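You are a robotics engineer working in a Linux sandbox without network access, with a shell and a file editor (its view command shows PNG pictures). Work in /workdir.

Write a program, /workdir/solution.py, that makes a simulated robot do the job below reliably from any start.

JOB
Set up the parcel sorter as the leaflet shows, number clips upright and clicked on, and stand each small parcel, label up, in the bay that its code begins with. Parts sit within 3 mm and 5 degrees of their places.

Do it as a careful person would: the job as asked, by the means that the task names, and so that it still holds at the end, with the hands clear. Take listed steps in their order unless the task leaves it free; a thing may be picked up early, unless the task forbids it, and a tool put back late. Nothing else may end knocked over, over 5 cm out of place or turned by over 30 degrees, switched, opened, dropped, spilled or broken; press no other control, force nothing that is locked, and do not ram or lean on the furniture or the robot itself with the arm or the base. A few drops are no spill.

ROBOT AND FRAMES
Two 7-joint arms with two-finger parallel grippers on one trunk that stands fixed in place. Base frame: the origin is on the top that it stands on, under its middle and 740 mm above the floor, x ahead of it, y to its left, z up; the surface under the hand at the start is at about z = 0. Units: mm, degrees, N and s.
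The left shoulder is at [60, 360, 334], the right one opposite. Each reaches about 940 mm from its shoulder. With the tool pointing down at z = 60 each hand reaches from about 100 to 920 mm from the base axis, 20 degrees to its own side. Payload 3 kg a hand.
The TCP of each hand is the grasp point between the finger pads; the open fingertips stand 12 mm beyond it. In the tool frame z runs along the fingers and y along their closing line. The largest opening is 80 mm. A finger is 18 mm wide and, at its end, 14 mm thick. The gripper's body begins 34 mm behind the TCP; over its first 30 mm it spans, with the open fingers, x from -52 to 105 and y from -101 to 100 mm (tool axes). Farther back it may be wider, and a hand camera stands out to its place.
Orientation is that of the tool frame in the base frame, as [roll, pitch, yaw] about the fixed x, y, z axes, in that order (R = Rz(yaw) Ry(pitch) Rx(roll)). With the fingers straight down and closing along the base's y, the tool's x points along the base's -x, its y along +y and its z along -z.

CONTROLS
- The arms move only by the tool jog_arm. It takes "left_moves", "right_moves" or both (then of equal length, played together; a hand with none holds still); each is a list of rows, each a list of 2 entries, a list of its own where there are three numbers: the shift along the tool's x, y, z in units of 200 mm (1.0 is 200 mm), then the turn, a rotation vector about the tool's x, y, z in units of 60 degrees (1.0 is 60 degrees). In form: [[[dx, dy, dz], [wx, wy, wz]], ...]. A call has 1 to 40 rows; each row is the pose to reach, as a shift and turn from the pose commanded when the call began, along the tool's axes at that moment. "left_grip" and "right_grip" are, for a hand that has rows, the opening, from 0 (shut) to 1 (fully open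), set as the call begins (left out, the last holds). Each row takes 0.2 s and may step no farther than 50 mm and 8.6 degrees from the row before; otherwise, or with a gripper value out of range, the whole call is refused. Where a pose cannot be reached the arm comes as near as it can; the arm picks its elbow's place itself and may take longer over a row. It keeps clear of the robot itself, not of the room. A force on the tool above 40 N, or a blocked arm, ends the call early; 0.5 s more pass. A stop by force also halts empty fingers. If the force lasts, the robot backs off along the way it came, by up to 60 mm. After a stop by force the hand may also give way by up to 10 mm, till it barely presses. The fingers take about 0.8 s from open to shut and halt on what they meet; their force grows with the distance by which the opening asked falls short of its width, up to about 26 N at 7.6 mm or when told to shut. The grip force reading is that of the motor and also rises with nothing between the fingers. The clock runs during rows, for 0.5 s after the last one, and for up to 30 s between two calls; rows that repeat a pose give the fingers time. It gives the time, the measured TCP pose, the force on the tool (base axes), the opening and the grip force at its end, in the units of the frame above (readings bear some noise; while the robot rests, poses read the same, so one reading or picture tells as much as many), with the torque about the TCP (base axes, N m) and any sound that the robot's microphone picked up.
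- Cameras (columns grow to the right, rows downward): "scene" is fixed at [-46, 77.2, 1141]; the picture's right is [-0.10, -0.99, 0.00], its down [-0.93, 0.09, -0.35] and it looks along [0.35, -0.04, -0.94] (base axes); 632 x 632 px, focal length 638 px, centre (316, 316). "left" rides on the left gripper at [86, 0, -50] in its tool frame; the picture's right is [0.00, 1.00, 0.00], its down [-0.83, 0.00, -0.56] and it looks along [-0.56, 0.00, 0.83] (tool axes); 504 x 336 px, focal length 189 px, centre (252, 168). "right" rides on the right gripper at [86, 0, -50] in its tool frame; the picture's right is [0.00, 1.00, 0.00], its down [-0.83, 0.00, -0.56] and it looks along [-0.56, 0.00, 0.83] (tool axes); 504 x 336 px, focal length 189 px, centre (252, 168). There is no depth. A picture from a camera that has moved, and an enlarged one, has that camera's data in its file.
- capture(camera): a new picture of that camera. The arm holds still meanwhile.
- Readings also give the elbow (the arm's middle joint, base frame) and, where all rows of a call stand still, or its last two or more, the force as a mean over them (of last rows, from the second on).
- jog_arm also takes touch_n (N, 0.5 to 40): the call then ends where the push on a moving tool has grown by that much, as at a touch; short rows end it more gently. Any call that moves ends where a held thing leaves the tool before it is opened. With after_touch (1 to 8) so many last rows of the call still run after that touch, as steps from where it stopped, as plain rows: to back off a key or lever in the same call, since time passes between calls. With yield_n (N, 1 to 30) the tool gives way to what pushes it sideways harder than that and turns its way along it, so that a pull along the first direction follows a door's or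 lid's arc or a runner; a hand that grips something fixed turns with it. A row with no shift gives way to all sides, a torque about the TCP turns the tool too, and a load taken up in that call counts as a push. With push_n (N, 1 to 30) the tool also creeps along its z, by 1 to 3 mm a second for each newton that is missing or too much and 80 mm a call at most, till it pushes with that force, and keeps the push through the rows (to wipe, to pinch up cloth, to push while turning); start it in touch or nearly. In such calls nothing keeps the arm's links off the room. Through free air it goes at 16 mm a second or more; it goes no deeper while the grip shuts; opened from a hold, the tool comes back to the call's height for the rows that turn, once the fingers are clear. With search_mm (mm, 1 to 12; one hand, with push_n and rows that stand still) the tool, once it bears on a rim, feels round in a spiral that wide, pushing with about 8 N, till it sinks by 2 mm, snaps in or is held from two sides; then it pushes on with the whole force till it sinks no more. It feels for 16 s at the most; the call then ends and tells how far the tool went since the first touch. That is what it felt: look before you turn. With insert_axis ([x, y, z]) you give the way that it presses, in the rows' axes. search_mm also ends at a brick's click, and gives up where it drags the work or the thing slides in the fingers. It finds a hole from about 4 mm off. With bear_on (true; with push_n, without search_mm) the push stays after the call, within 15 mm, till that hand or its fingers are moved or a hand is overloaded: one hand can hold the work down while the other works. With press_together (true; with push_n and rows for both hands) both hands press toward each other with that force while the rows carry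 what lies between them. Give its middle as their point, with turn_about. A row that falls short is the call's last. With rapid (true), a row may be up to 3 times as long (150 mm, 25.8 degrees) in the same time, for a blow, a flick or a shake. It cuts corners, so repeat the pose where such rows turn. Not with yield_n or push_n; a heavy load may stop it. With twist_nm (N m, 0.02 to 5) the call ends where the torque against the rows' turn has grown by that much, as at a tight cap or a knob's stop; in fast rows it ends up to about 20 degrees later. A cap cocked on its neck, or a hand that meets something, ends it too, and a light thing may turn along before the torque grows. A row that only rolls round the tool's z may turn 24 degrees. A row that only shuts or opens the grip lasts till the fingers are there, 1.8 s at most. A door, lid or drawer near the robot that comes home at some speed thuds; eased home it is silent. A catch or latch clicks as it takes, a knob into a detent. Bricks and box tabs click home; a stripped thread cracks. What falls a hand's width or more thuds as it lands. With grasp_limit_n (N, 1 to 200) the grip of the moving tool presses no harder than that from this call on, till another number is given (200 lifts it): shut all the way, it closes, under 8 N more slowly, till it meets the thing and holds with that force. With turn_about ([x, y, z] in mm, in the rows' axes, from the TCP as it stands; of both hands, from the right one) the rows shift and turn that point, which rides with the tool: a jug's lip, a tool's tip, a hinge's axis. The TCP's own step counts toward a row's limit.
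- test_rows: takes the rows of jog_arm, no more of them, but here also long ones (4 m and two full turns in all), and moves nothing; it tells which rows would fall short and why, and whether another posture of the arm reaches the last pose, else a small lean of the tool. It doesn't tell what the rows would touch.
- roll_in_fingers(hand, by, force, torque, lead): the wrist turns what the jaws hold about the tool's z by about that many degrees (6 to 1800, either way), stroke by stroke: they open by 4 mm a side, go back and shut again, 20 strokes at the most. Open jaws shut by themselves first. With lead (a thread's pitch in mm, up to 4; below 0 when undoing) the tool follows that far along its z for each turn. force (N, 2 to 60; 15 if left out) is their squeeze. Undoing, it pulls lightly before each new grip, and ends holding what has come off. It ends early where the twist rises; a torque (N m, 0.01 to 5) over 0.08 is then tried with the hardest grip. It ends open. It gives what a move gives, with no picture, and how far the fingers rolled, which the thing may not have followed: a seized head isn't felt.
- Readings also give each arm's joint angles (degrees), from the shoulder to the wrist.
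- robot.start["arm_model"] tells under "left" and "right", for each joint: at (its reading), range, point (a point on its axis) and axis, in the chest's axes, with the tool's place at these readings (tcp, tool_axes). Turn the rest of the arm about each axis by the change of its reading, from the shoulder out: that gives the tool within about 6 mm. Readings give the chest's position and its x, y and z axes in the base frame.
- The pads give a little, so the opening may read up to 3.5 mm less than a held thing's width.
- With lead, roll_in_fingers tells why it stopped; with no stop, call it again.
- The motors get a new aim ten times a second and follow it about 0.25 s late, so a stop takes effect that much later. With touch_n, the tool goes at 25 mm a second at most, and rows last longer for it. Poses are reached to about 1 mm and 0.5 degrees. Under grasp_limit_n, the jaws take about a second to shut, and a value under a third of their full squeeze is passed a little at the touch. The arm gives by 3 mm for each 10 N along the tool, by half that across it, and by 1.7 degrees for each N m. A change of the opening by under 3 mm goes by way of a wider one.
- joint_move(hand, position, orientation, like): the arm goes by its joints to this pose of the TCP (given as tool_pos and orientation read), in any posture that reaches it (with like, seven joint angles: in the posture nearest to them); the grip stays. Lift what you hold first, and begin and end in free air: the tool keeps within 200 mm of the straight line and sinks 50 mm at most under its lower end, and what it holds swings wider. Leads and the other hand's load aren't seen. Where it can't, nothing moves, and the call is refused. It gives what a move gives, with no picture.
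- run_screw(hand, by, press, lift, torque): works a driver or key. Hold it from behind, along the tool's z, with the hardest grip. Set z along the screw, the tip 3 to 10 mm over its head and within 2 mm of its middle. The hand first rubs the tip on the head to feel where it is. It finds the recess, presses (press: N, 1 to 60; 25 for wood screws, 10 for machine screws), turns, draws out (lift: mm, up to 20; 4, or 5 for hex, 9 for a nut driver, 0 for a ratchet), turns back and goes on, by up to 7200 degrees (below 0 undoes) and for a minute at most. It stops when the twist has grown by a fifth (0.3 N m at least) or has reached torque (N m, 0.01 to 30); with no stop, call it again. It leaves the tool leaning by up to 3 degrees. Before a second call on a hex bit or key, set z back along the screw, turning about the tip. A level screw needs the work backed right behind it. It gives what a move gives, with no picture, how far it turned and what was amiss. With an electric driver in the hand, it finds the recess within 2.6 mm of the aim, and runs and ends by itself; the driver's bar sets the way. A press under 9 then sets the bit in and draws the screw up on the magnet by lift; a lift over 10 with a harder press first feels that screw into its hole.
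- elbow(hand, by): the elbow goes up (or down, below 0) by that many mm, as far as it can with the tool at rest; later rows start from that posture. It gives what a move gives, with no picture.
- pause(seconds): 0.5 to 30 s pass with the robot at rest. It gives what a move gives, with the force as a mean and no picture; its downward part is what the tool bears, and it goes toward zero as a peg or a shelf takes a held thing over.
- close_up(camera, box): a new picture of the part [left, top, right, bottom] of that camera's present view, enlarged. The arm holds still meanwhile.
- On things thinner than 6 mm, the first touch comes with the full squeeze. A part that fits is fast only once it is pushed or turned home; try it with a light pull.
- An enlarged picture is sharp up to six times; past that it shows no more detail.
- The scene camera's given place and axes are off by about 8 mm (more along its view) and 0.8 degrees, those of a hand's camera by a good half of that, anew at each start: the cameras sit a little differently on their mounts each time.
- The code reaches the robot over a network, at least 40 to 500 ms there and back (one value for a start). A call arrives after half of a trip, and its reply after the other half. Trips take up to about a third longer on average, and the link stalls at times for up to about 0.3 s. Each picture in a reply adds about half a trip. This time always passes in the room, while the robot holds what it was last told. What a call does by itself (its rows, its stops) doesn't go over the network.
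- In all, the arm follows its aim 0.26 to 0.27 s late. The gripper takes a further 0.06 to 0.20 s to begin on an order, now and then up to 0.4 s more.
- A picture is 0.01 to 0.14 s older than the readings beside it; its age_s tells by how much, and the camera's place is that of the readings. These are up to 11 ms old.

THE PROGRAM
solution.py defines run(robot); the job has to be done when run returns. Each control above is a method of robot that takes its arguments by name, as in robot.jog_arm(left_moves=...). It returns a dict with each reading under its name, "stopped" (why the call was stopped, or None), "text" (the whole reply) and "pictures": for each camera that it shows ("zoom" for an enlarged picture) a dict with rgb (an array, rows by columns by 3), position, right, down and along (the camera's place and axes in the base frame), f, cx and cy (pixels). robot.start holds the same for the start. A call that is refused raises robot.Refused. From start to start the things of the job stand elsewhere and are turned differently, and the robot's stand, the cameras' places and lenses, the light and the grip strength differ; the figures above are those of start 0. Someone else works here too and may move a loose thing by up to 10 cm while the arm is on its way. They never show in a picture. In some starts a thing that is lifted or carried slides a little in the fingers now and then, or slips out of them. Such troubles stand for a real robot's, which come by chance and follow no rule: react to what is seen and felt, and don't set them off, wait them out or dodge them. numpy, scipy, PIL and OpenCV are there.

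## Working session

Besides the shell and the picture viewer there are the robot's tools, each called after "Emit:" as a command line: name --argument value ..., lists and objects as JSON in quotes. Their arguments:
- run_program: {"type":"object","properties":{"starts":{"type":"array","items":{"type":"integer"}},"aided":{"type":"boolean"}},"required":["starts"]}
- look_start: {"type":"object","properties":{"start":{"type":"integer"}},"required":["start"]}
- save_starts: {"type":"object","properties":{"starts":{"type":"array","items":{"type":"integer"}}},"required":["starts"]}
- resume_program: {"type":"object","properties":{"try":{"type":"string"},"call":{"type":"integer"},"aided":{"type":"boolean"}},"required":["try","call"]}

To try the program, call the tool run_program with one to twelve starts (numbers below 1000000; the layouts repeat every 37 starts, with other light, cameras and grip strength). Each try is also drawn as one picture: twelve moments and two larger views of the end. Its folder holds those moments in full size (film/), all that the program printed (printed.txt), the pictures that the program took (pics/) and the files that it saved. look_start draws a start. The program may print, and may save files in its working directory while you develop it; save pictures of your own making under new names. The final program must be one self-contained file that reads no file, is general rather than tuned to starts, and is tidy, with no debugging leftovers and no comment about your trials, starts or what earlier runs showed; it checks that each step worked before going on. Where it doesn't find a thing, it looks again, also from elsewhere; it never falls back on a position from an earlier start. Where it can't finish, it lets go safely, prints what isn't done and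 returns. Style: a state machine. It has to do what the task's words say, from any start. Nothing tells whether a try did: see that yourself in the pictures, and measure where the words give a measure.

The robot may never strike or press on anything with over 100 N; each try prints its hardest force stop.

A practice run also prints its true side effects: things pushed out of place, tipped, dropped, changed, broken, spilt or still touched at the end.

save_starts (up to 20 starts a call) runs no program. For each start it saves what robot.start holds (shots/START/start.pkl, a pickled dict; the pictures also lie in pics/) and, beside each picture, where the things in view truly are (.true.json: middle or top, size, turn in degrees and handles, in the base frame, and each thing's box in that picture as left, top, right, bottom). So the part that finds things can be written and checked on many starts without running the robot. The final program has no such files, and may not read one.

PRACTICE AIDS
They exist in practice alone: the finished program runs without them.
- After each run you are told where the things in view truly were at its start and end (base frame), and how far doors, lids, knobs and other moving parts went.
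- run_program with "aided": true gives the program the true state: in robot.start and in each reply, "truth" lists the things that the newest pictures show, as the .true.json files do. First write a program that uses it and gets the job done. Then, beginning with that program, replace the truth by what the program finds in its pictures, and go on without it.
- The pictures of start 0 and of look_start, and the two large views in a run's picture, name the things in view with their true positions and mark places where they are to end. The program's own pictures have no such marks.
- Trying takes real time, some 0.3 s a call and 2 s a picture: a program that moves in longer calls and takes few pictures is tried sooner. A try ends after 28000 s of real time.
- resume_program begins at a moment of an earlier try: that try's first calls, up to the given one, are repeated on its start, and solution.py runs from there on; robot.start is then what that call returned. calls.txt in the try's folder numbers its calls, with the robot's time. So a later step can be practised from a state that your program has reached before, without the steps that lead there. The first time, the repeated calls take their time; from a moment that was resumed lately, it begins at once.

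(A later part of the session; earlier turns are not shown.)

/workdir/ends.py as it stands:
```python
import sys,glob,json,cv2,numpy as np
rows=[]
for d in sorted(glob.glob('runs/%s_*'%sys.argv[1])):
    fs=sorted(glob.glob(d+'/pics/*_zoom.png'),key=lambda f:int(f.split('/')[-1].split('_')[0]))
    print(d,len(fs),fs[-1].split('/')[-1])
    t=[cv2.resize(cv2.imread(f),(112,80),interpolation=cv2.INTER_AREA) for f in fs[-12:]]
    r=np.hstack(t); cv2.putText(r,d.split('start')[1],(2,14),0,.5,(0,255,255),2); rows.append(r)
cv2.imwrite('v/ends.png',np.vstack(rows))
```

View /workdir/v/ends.png

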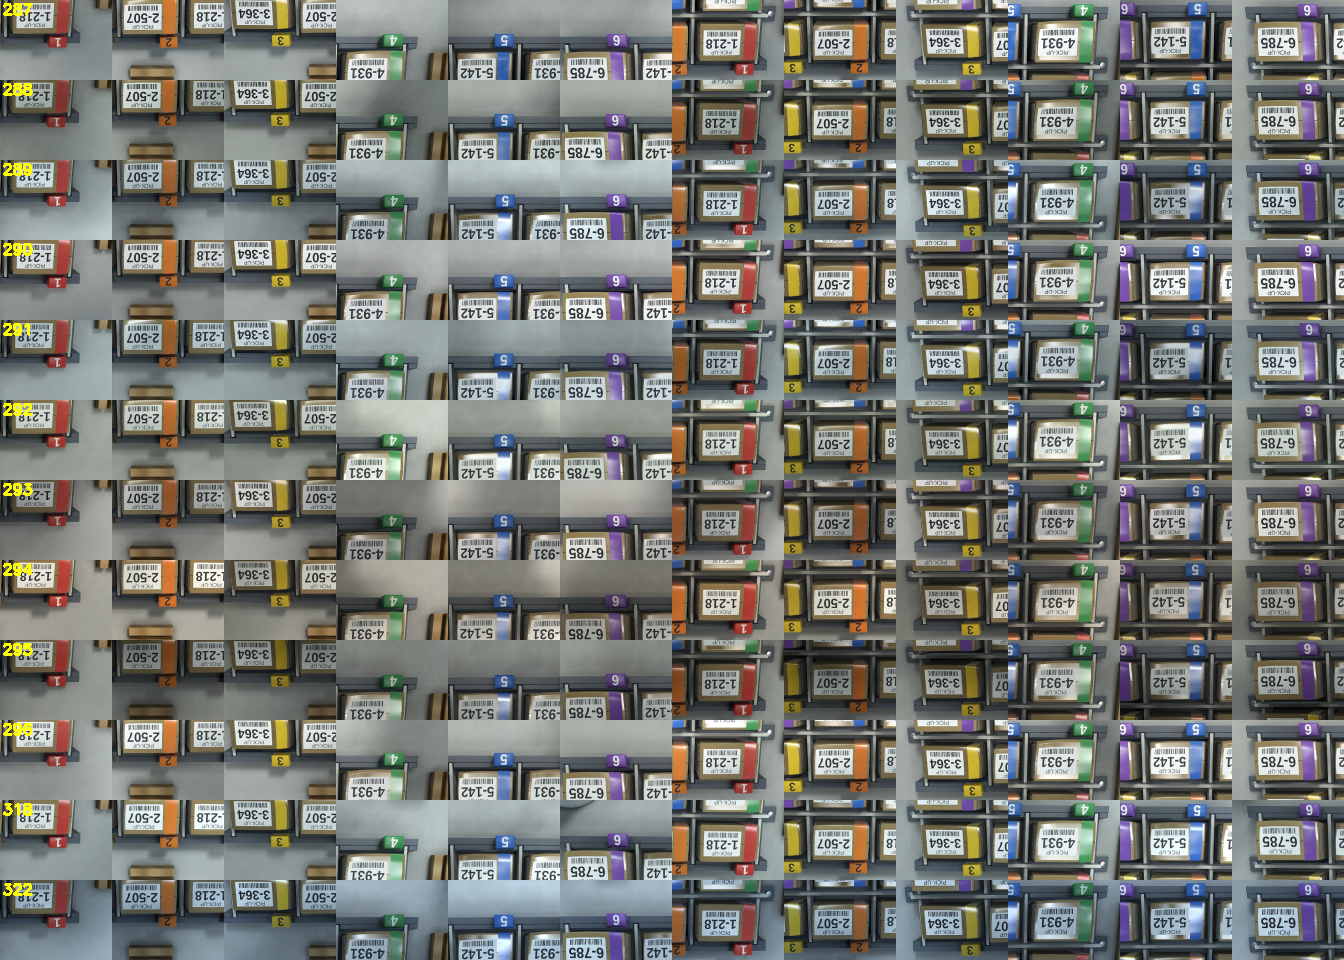

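Emit:
run_program --starts '[297,298,299,300,301,302,303,304,305,306,307,308]'

```text
start 297: the program ran to its end; ended at 1163 s after 659 calls; force stops 0; side effects: none; picture: runs/061_start297/film.png
truly, at the start (base frame, mm): short divider middle [296.0, 452.0, 22.0], turned 0.0 degrees; short divider middle [296.0, 414.0, 22.0], turned 0.0 degrees; short divider middle [296.0, 376.0, 22.0], turned 0.0 degrees; short divider middle [296.0, 338.0, 22.0], turned 0.0 degrees; long divider middle [466.0, 105.0, 22.0], turned -90.0 degrees; small parcel middle [315.0, -340.0, 31.0], turned 101.0 degrees; small parcel middle [457.0, -315.0, 36.0], turned 5.0 degrees; small parcel middle [350.0, -194.0, 28.0], turned 42.0 degrees; small parcel middle [523.0, -223.0, 34.0], turned 105.0 degrees; small parcel middle [127.0, 39.0, 29.0], turned -167.0 degrees; small parcel middle [247.0, -187.0, 38.0], turned 70.0 degrees; number clip middle [468.0, 551.0, 10.0], turned -64.0 degrees; number clip middle [403.0, 341.0, 10.0], turned -17.0 degrees; number clip middle [523.0, 391.0, 10.0], turned 175.0 degrees; number clip middle [463.0, 330.0, 10.0], turned -153.0 degrees; number clip middle [425.0, 196.0, 10.0], turned 107.0 degrees
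truly, at the end (base frame, mm): short divider middle [311.0, -52.0, 24.0], turned 0.0 degrees; short divider middle [311.0, 53.0, 24.0], turned 0.0 degrees; short divider middle [311.0, 158.0, 24.0], turned 0.0 degrees; short divider middle [311.0, 263.0, 24.0], turned 0.0 degrees; long divider middle [312.0, 106.0, 24.0], turned -90.0 degrees; small parcel middle [347.0, 209.0, 37.0], turned -90.0 degrees; small parcel middle [348.0, 104.0, 42.0], turned -90.0 degrees; small parcel middle [346.0, 0.0, 34.0], turned -90.0 degrees; small parcel middle [276.0, 209.0, 40.0], turned -90.0 degrees; small parcel middle [274.0, 106.0, 35.0], turned -90.0 degrees; small parcel middle [275.0, -1.0, 44.0], turned -90.0 degrees; number clip middle [388.0, 238.0, 52.0], turned -90.0 degrees; number clip middle [388.0, 133.0, 52.0], turned -90.0 degrees; number clip middle [388.0, 28.0, 52.0], turned -91.0 degrees; number clip middle [234.0, 238.0, 52.0], turned -90.0 degrees; number clip middle [234.0, 133.0, 52.0], turned -90.0 degrees

start 298: the program ran to its end; ended at 1022 s after 708 calls; force stops 0; side effects: none; picture: runs/061_start298/film.png
truly, at the start (base frame, mm): short divider middle [296.0, 302.0, 22.0], turned 0.0 degrees; short divider middle [296.0, 264.0, 22.0], turned 0.0 degrees; short divider middle [296.0, 226.0, 22.0], turned 0.0 degrees; short divider middle [296.0, 188.0, 22.0], turned 0.0 degrees; long divider middle [466.0, -45.0, 22.0], turned -90.0 degrees; small parcel middle [576.0, -391.0, 31.0], turned -53.0 degrees; small parcel middle [426.0, -420.0, 36.0], turned -24.0 degrees; small parcel middle [73.0, -157.0, 28.0], turned 6.0 degrees; small parcel middle [115.0, -50.0, 34.0], turned 131.0 degrees; small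 parcel middle [395.0, -263.0, 29.0], turned -92.0 degrees; small parcel middle [275.0, -346.0, 38.0], turned -121.0 degrees; number clip middle [446.0, 431.0, 10.0], turned -4.0 degrees; number clip middle [499.0, 17.0, 10.0], turned 170.0 degrees; number clip middle [142.0, 95.0, 10.0], turned 27.0 degrees; number clip middle [538.0, 207.0, 10.0], turned -17.0 degrees; number clip middle [455.0, 179.0, 10.0], turned 103.0 degrees
truly, at the end (base frame, mm): short divider middle [311.0, -202.0, 24.0], turned 0.0 degrees; short divider middle [311.0, -97.0, 24.0], turned 0.0 degrees; short divider middle [311.0, 8.0, 24.0], turned 0.0 degrees; short divider middle [312.0, 113.0, 24.0], turned 0.0 degrees; long divider middle [312.0, -44.0, 24.0], turned -90.0 degrees; small parcel middle [348.0, 60.0, 37.0], turned -90.0 degrees; small parcel middle [348.0, -45.0, 42.0], turned -90.0 degrees; small parcel middle [347.0, -151.0, 34.0], turned -90.0 degrees; small parcel middle [276.0, 60.0, 40.0], turned -90.0 degrees; small parcel middle [275.0, -46.0, 35.0], turned -90.0 degrees; small parcel middle [275.0, -152.0, 44.0], turned -90.0 degrees; number clip middle [388.0, 88.0, 52.0], turned -90.0 degrees; number clip middle [388.0, -17.0, 52.0], turned -90.0 degrees; number clip middle [388.0, -122.0, 52.0], turned -90.0 degrees; number clip middle [234.0, 88.0, 52.0], turned -90.0 degrees; number clip middle [234.0, -17.0, 52.0], turned -90.0 degrees
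Setback: clip 2 slipped out of the fingers.
Setback: parcel 5 slipped out of the fingers.

start 299: the program ran to its end; ended at 1174 s after 685 calls; force stops 0; side effects: none; picture: runs/061_start299/film.png
truly, at the start (base frame, mm): short divider middle [296.0, 502.0, 22.0], turned 0.0 degrees; short divider middle [296.0, 464.0, 22.0], turned 0.0 degrees; short divider middle [296.0, 426.0, 22.0], turned 0.0 degrees; short divider middle [296.0, 388.0, 22.0], turned 0.0 degrees; long divider middle [466.0, 155.0, 22.0], turned -90.0 degrees; small parcel middle [352.0, -227.0, 31.0], turned 132.0 degrees; small parcel middle [175.0, -220.0, 36.0], turned 38.0 degrees; small parcel middle [175.0, 107.0, 28.0], turned -162.0 degrees; small parcel middle [349.0, -84.0, 34.0], turned -167.0 degrees; small parcel middle [548.0, -275.0, 29.0], turned 123.0 degrees; small parcel middle [122.0, -26.0, 38.0], turned 139.0 degrees; number clip middle [402.0, 363.0, 10.0], turned -65.0 degrees; number clip middle [664.0, 397.0, 10.0], turned -145.0 degrees; number clip middle [560.0, 482.0, 10.0], turned -60.0 degrees; number clip middle [163.0, 200.0, 10.0], turned -104.0 degrees; number clip middle [435.0, 434.0, 10.0], turned 154.0 degrees
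truly, at the end (base frame, mm): short divider middle [311.0, -2.0, 24.0], turned 180.0 degrees; short divider middle [311.0, 103.0, 24.0], turned 0.0 degrees; short divider middle [311.0, 208.0, 24.0], turned 0.0 degrees; short divider middle [311.0, 313.0, 24.0], turned 0.0 degrees; long divider middle [311.0, 156.0, 24.0], turned -90.0 degrees; small parcel middle [347.0, 260.0, 37.0], turned -90.0 degrees; small parcel middle [347.0, 154.0, 42.0], turned -90.0 degrees; small parcel middle [347.0, 50.0, 34.0], turned -90.0 degrees; small parcel middle [275.0, 259.0, 40.0], turned -90.0 degrees; small parcel middle [275.0, 155.0, 35.0], turned -90.0 degrees; small parcel middle [276.0, 49.0, 44.0], turned -90.0 degrees; number clip middle [388.0, 288.0, 52.0], turned -90.0 degrees; number clip middle [388.0, 183.0, 52.0], turned -90.0 degrees; number clip middle [388.0, 78.0, 52.0], turned -90.0 degrees; number clip middle [234.0, 288.0, 52.0], turned -90.0 degrees; number clip middle [234.0, 183.0, 52.0], turned -90.0 degrees
Setback: the fingers did not shut on clip 2.

start 300: the program ran to its end; ended at 952 s after 685 calls; force stops 0; side effects: none; picture: runs/061_start300/film.png
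truly, at the start (base frame, mm): short divider middle [296.0, 402.0, 22.0], turned 0.0 degrees; short divider middle [296.0, 364.0, 22.0], turned 0.0 degrees; short divider middle [296.0, 326.0, 22.0], turned 0.0 degrees; short divider middle [296.0, 288.0, 22.0], turned 0.0 degrees; long divider middle [466.0, 55.0, 22.0], turned -90.0 degrees; small parcel middle [526.0, -384.0, 31.0], turned 25.0 degrees; small parcel middle [311.0, -320.0, 36.0], turned -8.0 degrees; small parcel middle [175.0, -206.0, 28.0], turned 89.0 degrees; small parcel middle [521.0, -223.0, 34.0], turned 106.0 degrees; small parcel middle [423.0, -179.0, 29.0], turned 96.0 degrees; small parcel middle [370.0, -432.0, 38.0], turned 112.0 degrees; number clip middle [434.0, 157.0, 10.0], turned 57.0 degrees; number clip middle [453.0, 353.0, 10.0], turned -153.0 degrees; number clip middle [465.0, 422.0, 10.0], turned 64.0 degrees; number clip middle [562.0, 335.0, 10.0], turned 158.0 degrees; number clip middle [128.0, 64.0, 10.0], turned -61.0 degrees
truly, at the end (base frame, mm): short divider middle [311.0, -103.0, 24.0], turned 0.0 degrees; short divider middle [311.0, 3.0, 24.0], turned 0.0 degrees; short divider middle [311.0, 108.0, 24.0], turned 0.0 degrees; short divider middle [312.0, 213.0, 24.0], turned 0.0 degrees; long divider middle [312.0, 55.0, 24.0], turned -90.0 degrees; small parcel middle [347.0, 161.0, 37.0], turned -90.0 degrees; small parcel middle [348.0, 55.0, 42.0], turned -90.0 degrees; small parcel middle [346.0, -50.0, 34.0], turned -90.0 degrees; small parcel middle [275.0, 161.0, 40.0], turned -90.0 degrees; small parcel middle [275.0, 56.0, 35.0], turned -90.0 degrees; small parcel middle [276.0, -50.0, 44.0], turned -90.0 degrees; number clip middle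 [388.0, 188.0, 52.0], turned -91.0 degrees; number clip middle [388.0, 83.0, 52.0], turned -90.0 degrees; number clip middle [388.0, -22.0, 52.0], turned -90.0 degrees; number clip middle [234.0, 188.0, 52.0], turned -90.0 degrees; number clip middle [234.0, 83.0, 52.0], turned -89.0 degrees

start 301: the program ran to its end; ended at 1538 s after 1030 calls; force stops 0; side effects: none; picture: runs/061_start301/film.png
truly, at the start (base frame, mm): short divider middle [296.0, 2.0, 22.0], turned 0.0 degrees; short divider middle [296.0, -36.0, 22.0], turned 0.0 degrees; short divider middle [296.0, -74.0, 22.0], turned 0.0 degrees; short divider middle [296.0, -112.0, 22.0], turned 0.0 degrees; long divider middle [466.0, -345.0, 22.0], turned -90.0 degrees; small parcel middle [269.0, -853.0, 31.0], turned 87.0 degrees; small parcel middle [530.0, -702.0, 36.0], turned -16.0 degrees; small parcel middle [86.0, -563.0, 28.0], turned -141.0 degrees; small parcel middle [397.0, -683.0, 34.0], turned 18.0 degrees; small parcel middle [326.0, -575.0, 29.0], turned 41.0 degrees; small parcel middle [30.0, -705.0, 38.0], turned 145.0 degrees; number clip middle [584.0, -86.0, 10.0], turned -124.0 degrees; number clip middle [437.0, 152.0, 10.0], turned -10.0 degrees; number clip middle [421.0, -124.0, 10.0], turned -31.0 degrees; number clip middle [526.0, -103.0, 10.0], turned 70.0 degrees; number clip middle [427.0, -366.0, 10.0], turned 111.0 degrees
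truly, at the end (base frame, mm): short divider middle [312.0, -503.0, 24.0], turned 0.0 degrees; short divider middle [312.0, -398.0, 24.0], turned 0.0 degrees; short divider middle [311.0, -293.0, 24.0], turned 0.0 degrees; short divider middle [311.0, -188.0, 24.0], turned 0.0 degrees; long divider middle [312.0, -346.0, 24.0], turned -90.0 degrees; small parcel middle [347.0, -241.0, 37.0], turned -90.0 degrees; small parcel middle [348.0, -346.0, 42.0], turned -90.0 degrees; small parcel middle [347.0, -450.0, 34.0], turned -90.0 degrees; small parcel middle [276.0, -241.0, 40.0], turned -90.0 degrees; small parcel middle [275.0, -345.0, 35.0], turned -90.0 degrees; small parcel middle [276.0, -450.0, 44.0], turned -90.0 degrees; number clip middle [388.0, -212.0, 52.0], turned -90.0 degrees; number clip middle [388.0, -317.0, 52.0], turned -90.0 degrees; number clip middle [388.0, -422.0, 52.0], turned -90.0 degrees; number clip middle [234.0, -212.0, 52.0], turned -90.0 degrees; number clip middle [234.0, -317.0, 52.0], turned -90.0 degrees
Setback: clip 1 does not go into its place.
Setback: the fingers did not shut on clip 2.
Setback: parcel 4 slipped out of the fingers.
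Setback: parcel 5 does not sit as it should.

start 302: the program ran to its end; ended at 1145 s after 742 calls; force stops 0; side effects: none; picture: runs/061_start302/film.png
truly, at the start (base frame, mm): short divider middle [296.0, 402.0, 22.0], turned 0.0 degrees; short divider middle [296.0, 364.0, 22.0], turned 0.0 degrees; short divider middle [296.0, 326.0, 22.0], turned 0.0 degrees; short divider middle [296.0, 288.0, 22.0], turned 0.0 degrees; long divider middle [466.0, 55.0, 22.0], turned -90.0 degrees; small parcel middle [221.0, -458.0, 31.0], turned -137.0 degrees; small parcel middle [526.0, -373.0, 36.0], turned -19.0 degrees; small parcel middle [212.0, -238.0, 28.0], turned -51.0 degrees; small parcel middle [496.0, -235.0, 34.0], turned -40.0 degrees; small parcel middle [144.0, 23.0, 29.0], turned 169.0 degrees; small parcel middle [56.0, -172.0, 38.0], turned 121.0 degrees; number clip middle [100.0, 166.0, 10.0], turned -102.0 degrees; number clip middle [162.0, 116.0, 10.0], turned 51.0 degrees; number clip middle [414.0, 112.0, 10.0], turned 108.0 degrees; number clip middle [457.0, 269.0, 10.0], turned 176.0 degrees; number clip middle [490.0, 387.0, 10.0], turned -119.0 degrees
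truly, at the end (base frame, mm): short divider middle [311.0, -102.0, 24.0], turned 0.0 degrees; short divider middle [311.0, 3.0, 24.0], turned 0.0 degrees; short divider middle [311.0, 108.0, 24.0], turned 0.0 degrees; short divider middle [311.0, 213.0, 24.0], turned 0.0 degrees; long divider middle [311.0, 56.0, 24.0], turned -90.0 degrees; small parcel middle [346.0, 161.0, 37.0], turned -90.0 degrees; small parcel middle [348.0, 55.0, 42.0], turned -90.0 degrees; small parcel middle [346.0, -51.0, 34.0], turned -90.0 degrees; small parcel middle [275.0, 161.0, 40.0], turned -90.0 degrees; small parcel middle [274.0, 55.0, 35.0], turned -90.0 degrees; small parcel middle [275.0, -51.0, 44.0], turned -90.0 degrees; number clip middle [388.0, 188.0, 52.0], turned -90.0 degrees; number clip middle [388.0, 83.0, 52.0], turned -90.0 degrees; number clip middle [388.0, -22.0, 52.0], turned -90.0 degrees; number clip middle [234.0, 188.0, 52.0], turned -90.0 degrees; number clip middle [234.0, 83.0, 52.0], turned -90.0 degrees

start 303: the program ran to its end; ended at 1272 s after 941 calls; force stops 0; side effects: none; picture: runs/061_start303/film.png
truly, at the start (base frame, mm): short divider middle [296.0, 402.0, 22.0], turned 0.0 degrees; short divider middle [296.0, 364.0, 22.0], turned 0.0 degrees; short divider middle [296.0, 326.0, 22.0], turned 0.0 degrees; short divider middle [296.0, 288.0, 22.0], turned 0.0 degrees; long divider middle [466.0, 55.0, 22.0], turned -90.0 degrees; small parcel middle [559.0, -236.0, 31.0], turned -70.0 degrees; small parcel middle [420.0, -283.0, 36.0], turned -35.0 degrees; small parcel middle [190.0, -271.0, 28.0], turned 120.0 degrees; small parcel middle [501.0, -411.0, 34.0], turned -35.0 degrees;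 small parcel middle [449.0, -179.0, 29.0], turned 158.0 degrees; small parcel middle [303.0, -346.0, 38.0], turned -140.0 degrees; number clip middle [427.0, 263.0, 10.0], turned -35.0 degrees; number clip middle [187.0, 264.0, 10.0], turned 92.0 degrees; number clip middle [583.0, 366.0, 10.0], turned -25.0 degrees; number clip middle [422.0, 81.0, 10.0], turned 130.0 degrees; number clip middle [477.0, 339.0, 10.0], turned 56.0 degrees
truly, at the end (base frame, mm): short divider middle [310.0, -102.0, 24.0], turned 0.0 degrees; short divider middle [311.0, 3.0, 24.0], turned 0.0 degrees; short divider middle [311.0, 108.0, 24.0], turned 0.0 degrees; short divider middle [311.0, 213.0, 24.0], turned 0.0 degrees; long divider middle [310.0, 55.0, 24.0], turned -90.0 degrees; small parcel middle [346.0, 160.0, 37.0], turned -90.0 degrees; small parcel middle [347.0, 56.0, 42.0], turned -90.0 degrees; small parcel middle [346.0, -50.0, 34.0], turned -90.0 degrees; small parcel middle [274.0, 161.0, 40.0], turned -90.0 degrees; small parcel middle [275.0, 55.0, 35.0], turned -90.0 degrees; small parcel middle [275.0, -51.0, 44.0], turned -90.0 degrees; number clip middle [388.0, 188.0, 52.0], turned -90.0 degrees; number clip middle [388.0, 83.0, 52.0], turned -90.0 degrees; number clip middle [388.0, -22.0, 52.0], turned -90.0 degrees; number clip middle [234.0, 188.0, 52.0], turned -90.0 degrees; number clip middle [234.0, 83.0, 52.0], turned -89.0 degrees
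Setback: clip 2 does not go into its place.

start 304: the program ran to its end; ended at 1106 s after 767 calls; force stops 0; side effects: none; picture: runs/061_start304/film.png
truly, at the start (base frame, mm): short divider middle [296.0, 452.0, 22.0], turned 0.0 degrees; short divider middle [296.0, 414.0, 22.0], turned 0.0 degrees; short divider middle [296.0, 376.0, 22.0], turned 0.0 degrees; short divider middle [296.0, 338.0, 22.0], turned 0.0 degrees; long divider middle [466.0, 105.0, 22.0], turned -90.0 degrees; small parcel middle [386.0, -330.0, 31.0], turned 173.0 degrees; small parcel middle [484.0, -216.0, 36.0], turned 16.0 degrees; small parcel middle [266.0, -239.0, 34.0], turned 101.0 degrees; small parcel middle [378.0, -187.0, 29.0], turned -64.0 degrees; number clip middle [579.0, 414.0, 10.0], turned -62.0 degrees; number clip middle [437.0, 316.0, 10.0], turned -85.0 degrees; number clip middle [449.0, 372.0, 10.0], turned 112.0 degrees; number clip middle [486.0, 444.0, 10.0], turned 50.0 degrees; number clip middle [556.0, 318.0, 10.0], turned 56.0 degrees; sorter leaflet middle [607.0, 57.0, 133.0], turned -86.0 degrees; steel roller middle [371.0, 570.0, 24.0], turned 0.0 degrees
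truly, at the end (base frame, mm): short divider middle [312.0, -52.0, 24.0], turned 0.0 degrees; short divider middle [312.0, 53.0, 24.0], turned 0.0 degrees; short divider middle [311.0, 158.0, 24.0], turned 0.0 degrees; short divider middle [311.0, 263.0, 24.0], turned 0.0 degrees; long divider middle [312.0, 106.0, 24.0], turned -90.0 degrees; small parcel middle [346.0, 209.0, 37.0], turned -91.0 degrees; small parcel middle [348.0, 105.0, 42.0], turned -90.0 degrees; small parcel middle [347.0, -1.0, 34.0], turned -90.0 degrees; small parcel middle [275.0, 210.0, 40.0], turned -90.0 degrees; small parcel middle [274.0, 105.0, 35.0], turned -90.0 degrees; small parcel middle [275.0, 0.0, 44.0], turned -90.0 degrees; number clip middle [388.0, 238.0, 52.0], turned -90.0 degrees; number clip middle [388.0, 133.0, 52.0], turned -90.0 degrees; number clip middle [388.0, 28.0, 52.0], turned -90.0 degrees; number clip middle [234.0, 238.0, 52.0], turned -90.0 degrees; number clip middle [234.0, 133.0, 52.0], turned -90.0 degrees
Setback: the hand met something on its way to parcel 2.
Setback: parcel 3 slipped out of the fingers.

start 305: the program ran to its end; ended at 1004 s after 693 calls; force stops 0; side effects: none; picture: runs/061_start305/film.png
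truly, at the start (base frame, mm): short divider middle [296.0, 502.0, 22.0], turned 0.0 degrees; short divider middle [296.0, 464.0, 22.0], turned 0.0 degrees; short divider middle [296.0, 426.0, 22.0], turned 0.0 degrees; short divider middle [296.0, 388.0, 22.0], turned 0.0 degrees; long divider middle [466.0, 155.0, 22.0], turned -90.0 degrees; small parcel middle [128.0, 76.0, 31.0], turned -104.0 degrees; small parcel middle [509.0, -140.0, 36.0], turned 82.0 degrees; small parcel middle [184.0, -57.0, 28.0], turned -48.0 degrees; small parcel middle [390.0, -96.0, 34.0], turned 152.0 degrees; small parcel middle [314.0, -237.0, 29.0], turned -141.0 degrees; small parcel middle [181.0, -264.0, 38.0], turned 114.0 degrees; number clip middle [428.0, 220.0, 10.0], turned 178.0 degrees; number clip middle [470.0, 597.0, 10.0], turned 110.0 degrees; number clip middle [141.0, 245.0, 10.0], turned -143.0 degrees; number clip middle [413.0, 436.0, 10.0], turned -161.0 degrees; number clip middle [535.0, 540.0, 10.0], turned -172.0 degrees
truly, at the end (base frame, mm): short divider middle [310.0, -2.0, 24.0], turned -180.0 degrees; short divider middle [310.0, 103.0, 24.0], turned 0.0 degrees; short divider middle [310.0, 208.0, 24.0], turned 0.0 degrees; short divider middle [310.0, 313.0, 24.0], turned 0.0 degrees; long divider middle [310.0, 156.0, 24.0], turned -90.0 degrees; small parcel middle [347.0, 260.0, 37.0], turned -90.0 degrees; small parcel middle [347.0, 156.0, 42.0], turned -90.0 degrees; small parcel middle [346.0, 50.0, 34.0], turned -90.0 degrees; small parcel middle [276.0, 261.0, 40.0], turned -90.0 degrees; small parcel middle [275.0, 155.0, 35.0], turned -90.0 degrees; small parcel middle [275.0, 50.0, 44.0], turned -90.0 degrees; number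 clip middle [388.0, 288.0, 52.0], turned -90.0 degrees; number clip middle [388.0, 183.0, 52.0], turned -90.0 degrees; number clip middle [388.0, 78.0, 52.0], turned -90.0 degrees; number clip middle [234.0, 288.0, 52.0], turned -90.0 degrees; number clip middle [234.0, 183.0, 52.0], turned -90.0 degrees
Setback: parcel 6 is not where it was.

start 306: the program ran to its end; ended at 1125 s after 710 calls; force stops 0; side effects: none; picture: runs/061_start306/film.png
truly, at the start (base frame, mm): short divider middle [296.0, 402.0, 22.0], turned 0.0 degrees; short divider middle [296.0, 364.0, 22.0], turned 0.0 degrees; short divider middle [296.0, 326.0, 22.0], turned 0.0 degrees; short divider middle [296.0, 288.0, 22.0], turned 0.0 degrees; long divider middle [466.0, 55.0, 22.0], turned -90.0 degrees; small parcel middle [610.0, -262.0, 31.0], turned -78.0 degrees; small parcel middle [522.0, -392.0, 36.0], turned 87.0 degrees; small parcel middle [279.0, -205.0, 28.0], turned -131.0 degrees; small parcel middle [421.0, -221.0, 34.0], turned 5.0 degrees; small parcel middle [148.0, -183.0, 29.0], turned -33.0 degrees; small parcel middle [305.0, -328.0, 38.0], turned 136.0 degrees; number clip middle [447.0, 321.0, 10.0], turned 140.0 degrees; number clip middle [412.0, 263.0, 10.0], turned -174.0 degrees; number clip middle [483.0, 452.0, 10.0], turned 36.0 degrees; number clip middle [430.0, 153.0, 10.0], turned -44.0 degrees; number clip middle [400.0, 401.0, 10.0], turned 62.0 degrees
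truly, at the end (base frame, mm): short divider middle [311.0, -103.0, 24.0], turned 180.0 degrees; short divider middle [311.0, 2.0, 24.0], turned 0.0 degrees; short divider middle [311.0, 107.0, 24.0], turned 0.0 degrees; short divider middle [311.0, 212.0, 24.0], turned 0.0 degrees; long divider middle [312.0, 54.0, 24.0], turned -90.0 degrees; small parcel middle [346.0, 160.0, 37.0], turned -90.0 degrees; small parcel middle [346.0, 55.0, 42.0], turned -90.0 degrees; small parcel middle [347.0, -50.0, 34.0], turned -90.0 degrees; small parcel middle [275.0, 159.0, 40.0], turned -90.0 degrees; small parcel middle [273.0, 55.0, 35.0], turned -90.0 degrees; small parcel middle [275.0, -51.0, 44.0], turned -90.0 degrees; number clip middle [388.0, 188.0, 52.0], turned -90.0 degrees; number clip middle [388.0, 83.0, 52.0], turned -90.0 degrees; number clip middle [388.0, -22.0, 52.0], turned -89.0 degrees; number clip middle [234.0, 188.0, 52.0], turned -90.0 degrees; number clip middle [234.0, 83.0, 52.0], turned -90.0 degrees

start 307: the program ran to its end; ended at 1078 s after 779 calls; force stops 0; side effects: none; picture: runs/061_start307/film.png
truly, at the start (base frame, mm): short divider middle [296.0, 402.0, 22.0], turned 0.0 degrees; short divider middle [296.0, 364.0, 22.0], turned 0.0 degrees; short divider middle [296.0, 326.0, 22.0], turned 0.0 degrees; short divider middle [296.0, 288.0, 22.0], turned 0.0 degrees; long divider middle [466.0, 55.0, 22.0], turned -90.0 degrees; small parcel middle [254.0, -286.0, 31.0], turned 70.0 degrees; small parcel middle [349.0, -441.0, 36.0], turned 10.0 degrees; small parcel middle [286.0, -172.0, 28.0], turned 138.0 degrees; small parcel middle [451.0, -194.0, 34.0], turned -85.0 degrees;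 small parcel middle [415.0, -315.0, 29.0], turned 96.0 degrees; small parcel middle [215.0, -432.0, 38.0], turned -104.0 degrees; number clip middle [457.0, 394.0, 10.0], turned 104.0 degrees; number clip middle [429.0, 271.0, 10.0], turned -110.0 degrees; number clip middle [112.0, 106.0, 10.0], turned 148.0 degrees; number clip middle [534.0, 446.0, 10.0], turned -120.0 degrees; number clip middle [563.0, 295.0, 10.0], turned 119.0 degrees
truly, at the end (base frame, mm): short divider middle [311.0, -102.0, 24.0], turned 0.0 degrees; short divider middle [311.0, 3.0, 24.0], turned 0.0 degrees; short divider middle [311.0, 108.0, 24.0], turned 0.0 degrees; short divider middle [311.0, 213.0, 24.0], turned 0.0 degrees; long divider middle [311.0, 56.0, 24.0], turned -90.0 degrees; small parcel middle [347.0, 159.0, 37.0], turned -90.0 degrees; small parcel middle [347.0, 54.0, 42.0], turned -90.0 degrees; small parcel middle [346.0, -51.0, 34.0], turned -90.0 degrees; small parcel middle [276.0, 161.0, 40.0], turned -90.0 degrees; small parcel middle [274.0, 56.0, 35.0], turned -90.0 degrees; small parcel middle [275.0, -51.0, 44.0], turned -90.0 degrees; number clip middle [388.0, 188.0, 52.0], turned -90.0 degrees; number clip middle [388.0, 83.0, 52.0], turned -90.0 degrees; number clip middle [388.0, -22.0, 52.0], turned -90.0 degrees; number clip middle [234.0, 188.0, 52.0], turned -91.0 degrees; number clip middle [234.0, 83.0, 52.0], turned -90.0 degrees
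Setback: parcel 3 is not where it was.
Setback: parcel 5 does not sit as it should.

start 308: the program ran to its end; ended at 1306 s after 918 calls; force stops 0; side effects: none; picture: runs/061_start308/film.png
truly, at the start (base frame, mm): short divider middle [296.0, 452.0, 22.0], turned 0.0 degrees; short divider middle [296.0, 414.0, 22.0], turned 0.0 degrees; short divider middle [296.0, 376.0, 22.0], turned 0.0 degrees; short divider middle [296.0, 338.0, 22.0], turned 0.0 degrees; long divider middle [466.0, 105.0, 22.0], turned -90.0 degrees; small parcel middle [375.0, -145.0, 31.0], turned 165.0 degrees; small parcel middle [467.0, -263.0, 36.0], turned -117.0 degrees; small parcel middle [107.0, -131.0, 28.0], turned -164.0 degrees; small parcel middle [265.0, -158.0, 29.0], turned 63.0 degrees; small parcel middle [207.0, -268.0, 38.0], turned 10.0 degrees; number clip middle [459.0, 317.0, 10.0], turned 154.0 degrees; number clip middle [497.0, 551.0, 10.0], turned -104.0 degrees; number clip middle [87.0, 201.0, 10.0], turned 24.0 degrees; number clip middle [172.0, 38.0, 10.0], turned -156.0 degrees; number clip middle [416.0, 236.0, 10.0], turned -119.0 degrees; number clip middle [514.0, 364.0, 10.0], turned 17.0 degrees
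truly, at the end (base frame, mm): short divider middle [311.0, -52.0, 24.0], turned -180.0 degrees; short divider middle [311.0, 53.0, 24.0], turned 0.0 degrees; short divider middle [310.0, 158.0, 24.0], turned 0.0 degrees; short divider middle [310.0, 263.0, 24.0], turned 0.0 degrees; long divider middle [310.0, 106.0, 24.0], turned -90.0 degrees; small parcel middle [347.0, 210.0, 37.0], turned -90.0 degrees; small parcel middle [347.0, 105.0, 42.0], turned -90.0 degrees; small parcel middle [346.0, 1.0, 34.0], turned -90.0 degrees; small parcel middle [276.0, 210.0, 40.0], turned -90.0 degrees; small parcel middle [275.0, 106.0, 35.0], turned -90.0 degrees; small parcel middle [275.0, 0.0, 44.0], turned -90.0 degrees; number clip middle [388.0, 238.0, 52.0], turned -90.0 degrees; number clip middle [388.0, 133.0, 52.0], turned -90.0 degrees; number clip middle [388.0, 28.0, 52.0], turned -90.0 degrees; number clip middle [234.0, 238.0, 52.0], turned -90.0 degrees; number clip middle [234.0, 133.0, 52.0], turned -90.0 degrees
Setback: clip 3 does not go into its place.
Setback: the hand met something on its way to parcel 1.
Setback: parcel 2 does not sit as it should.
```

```bash
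cd /workdir && python ends.py 061 >/dev/null; cat runs/061_start*/printed.txt | sort | uniq -c
```

```text
      1 Setback: clip 1 does not go into its place.
      1 Setback: clip 2 does not go into its place.
      1 Setback: clip 2 slipped out of the fingers.
      1 Setback: clip 3 does not go into its place.
      1 Setback: parcel 2 does not sit as it should.
      1 Setback: parcel 3 is not where it was.
      1 Setback: parcel 3 slipped out of the fingers.
      1 Setback: parcel 4 slipped out of the fingers.
      2 Setback: parcel 5 does not sit as it should.
      1 Setback: parcel 5 slipped out of the fingers.
      1 Setback: parcel 6 is not where it was.
      2 Setback: the fingers did not shut on clip 2.
      1 Setback: the hand met something on its way to parcel 1.
      1 Setback: the hand met something on its way to parcel 2.
```

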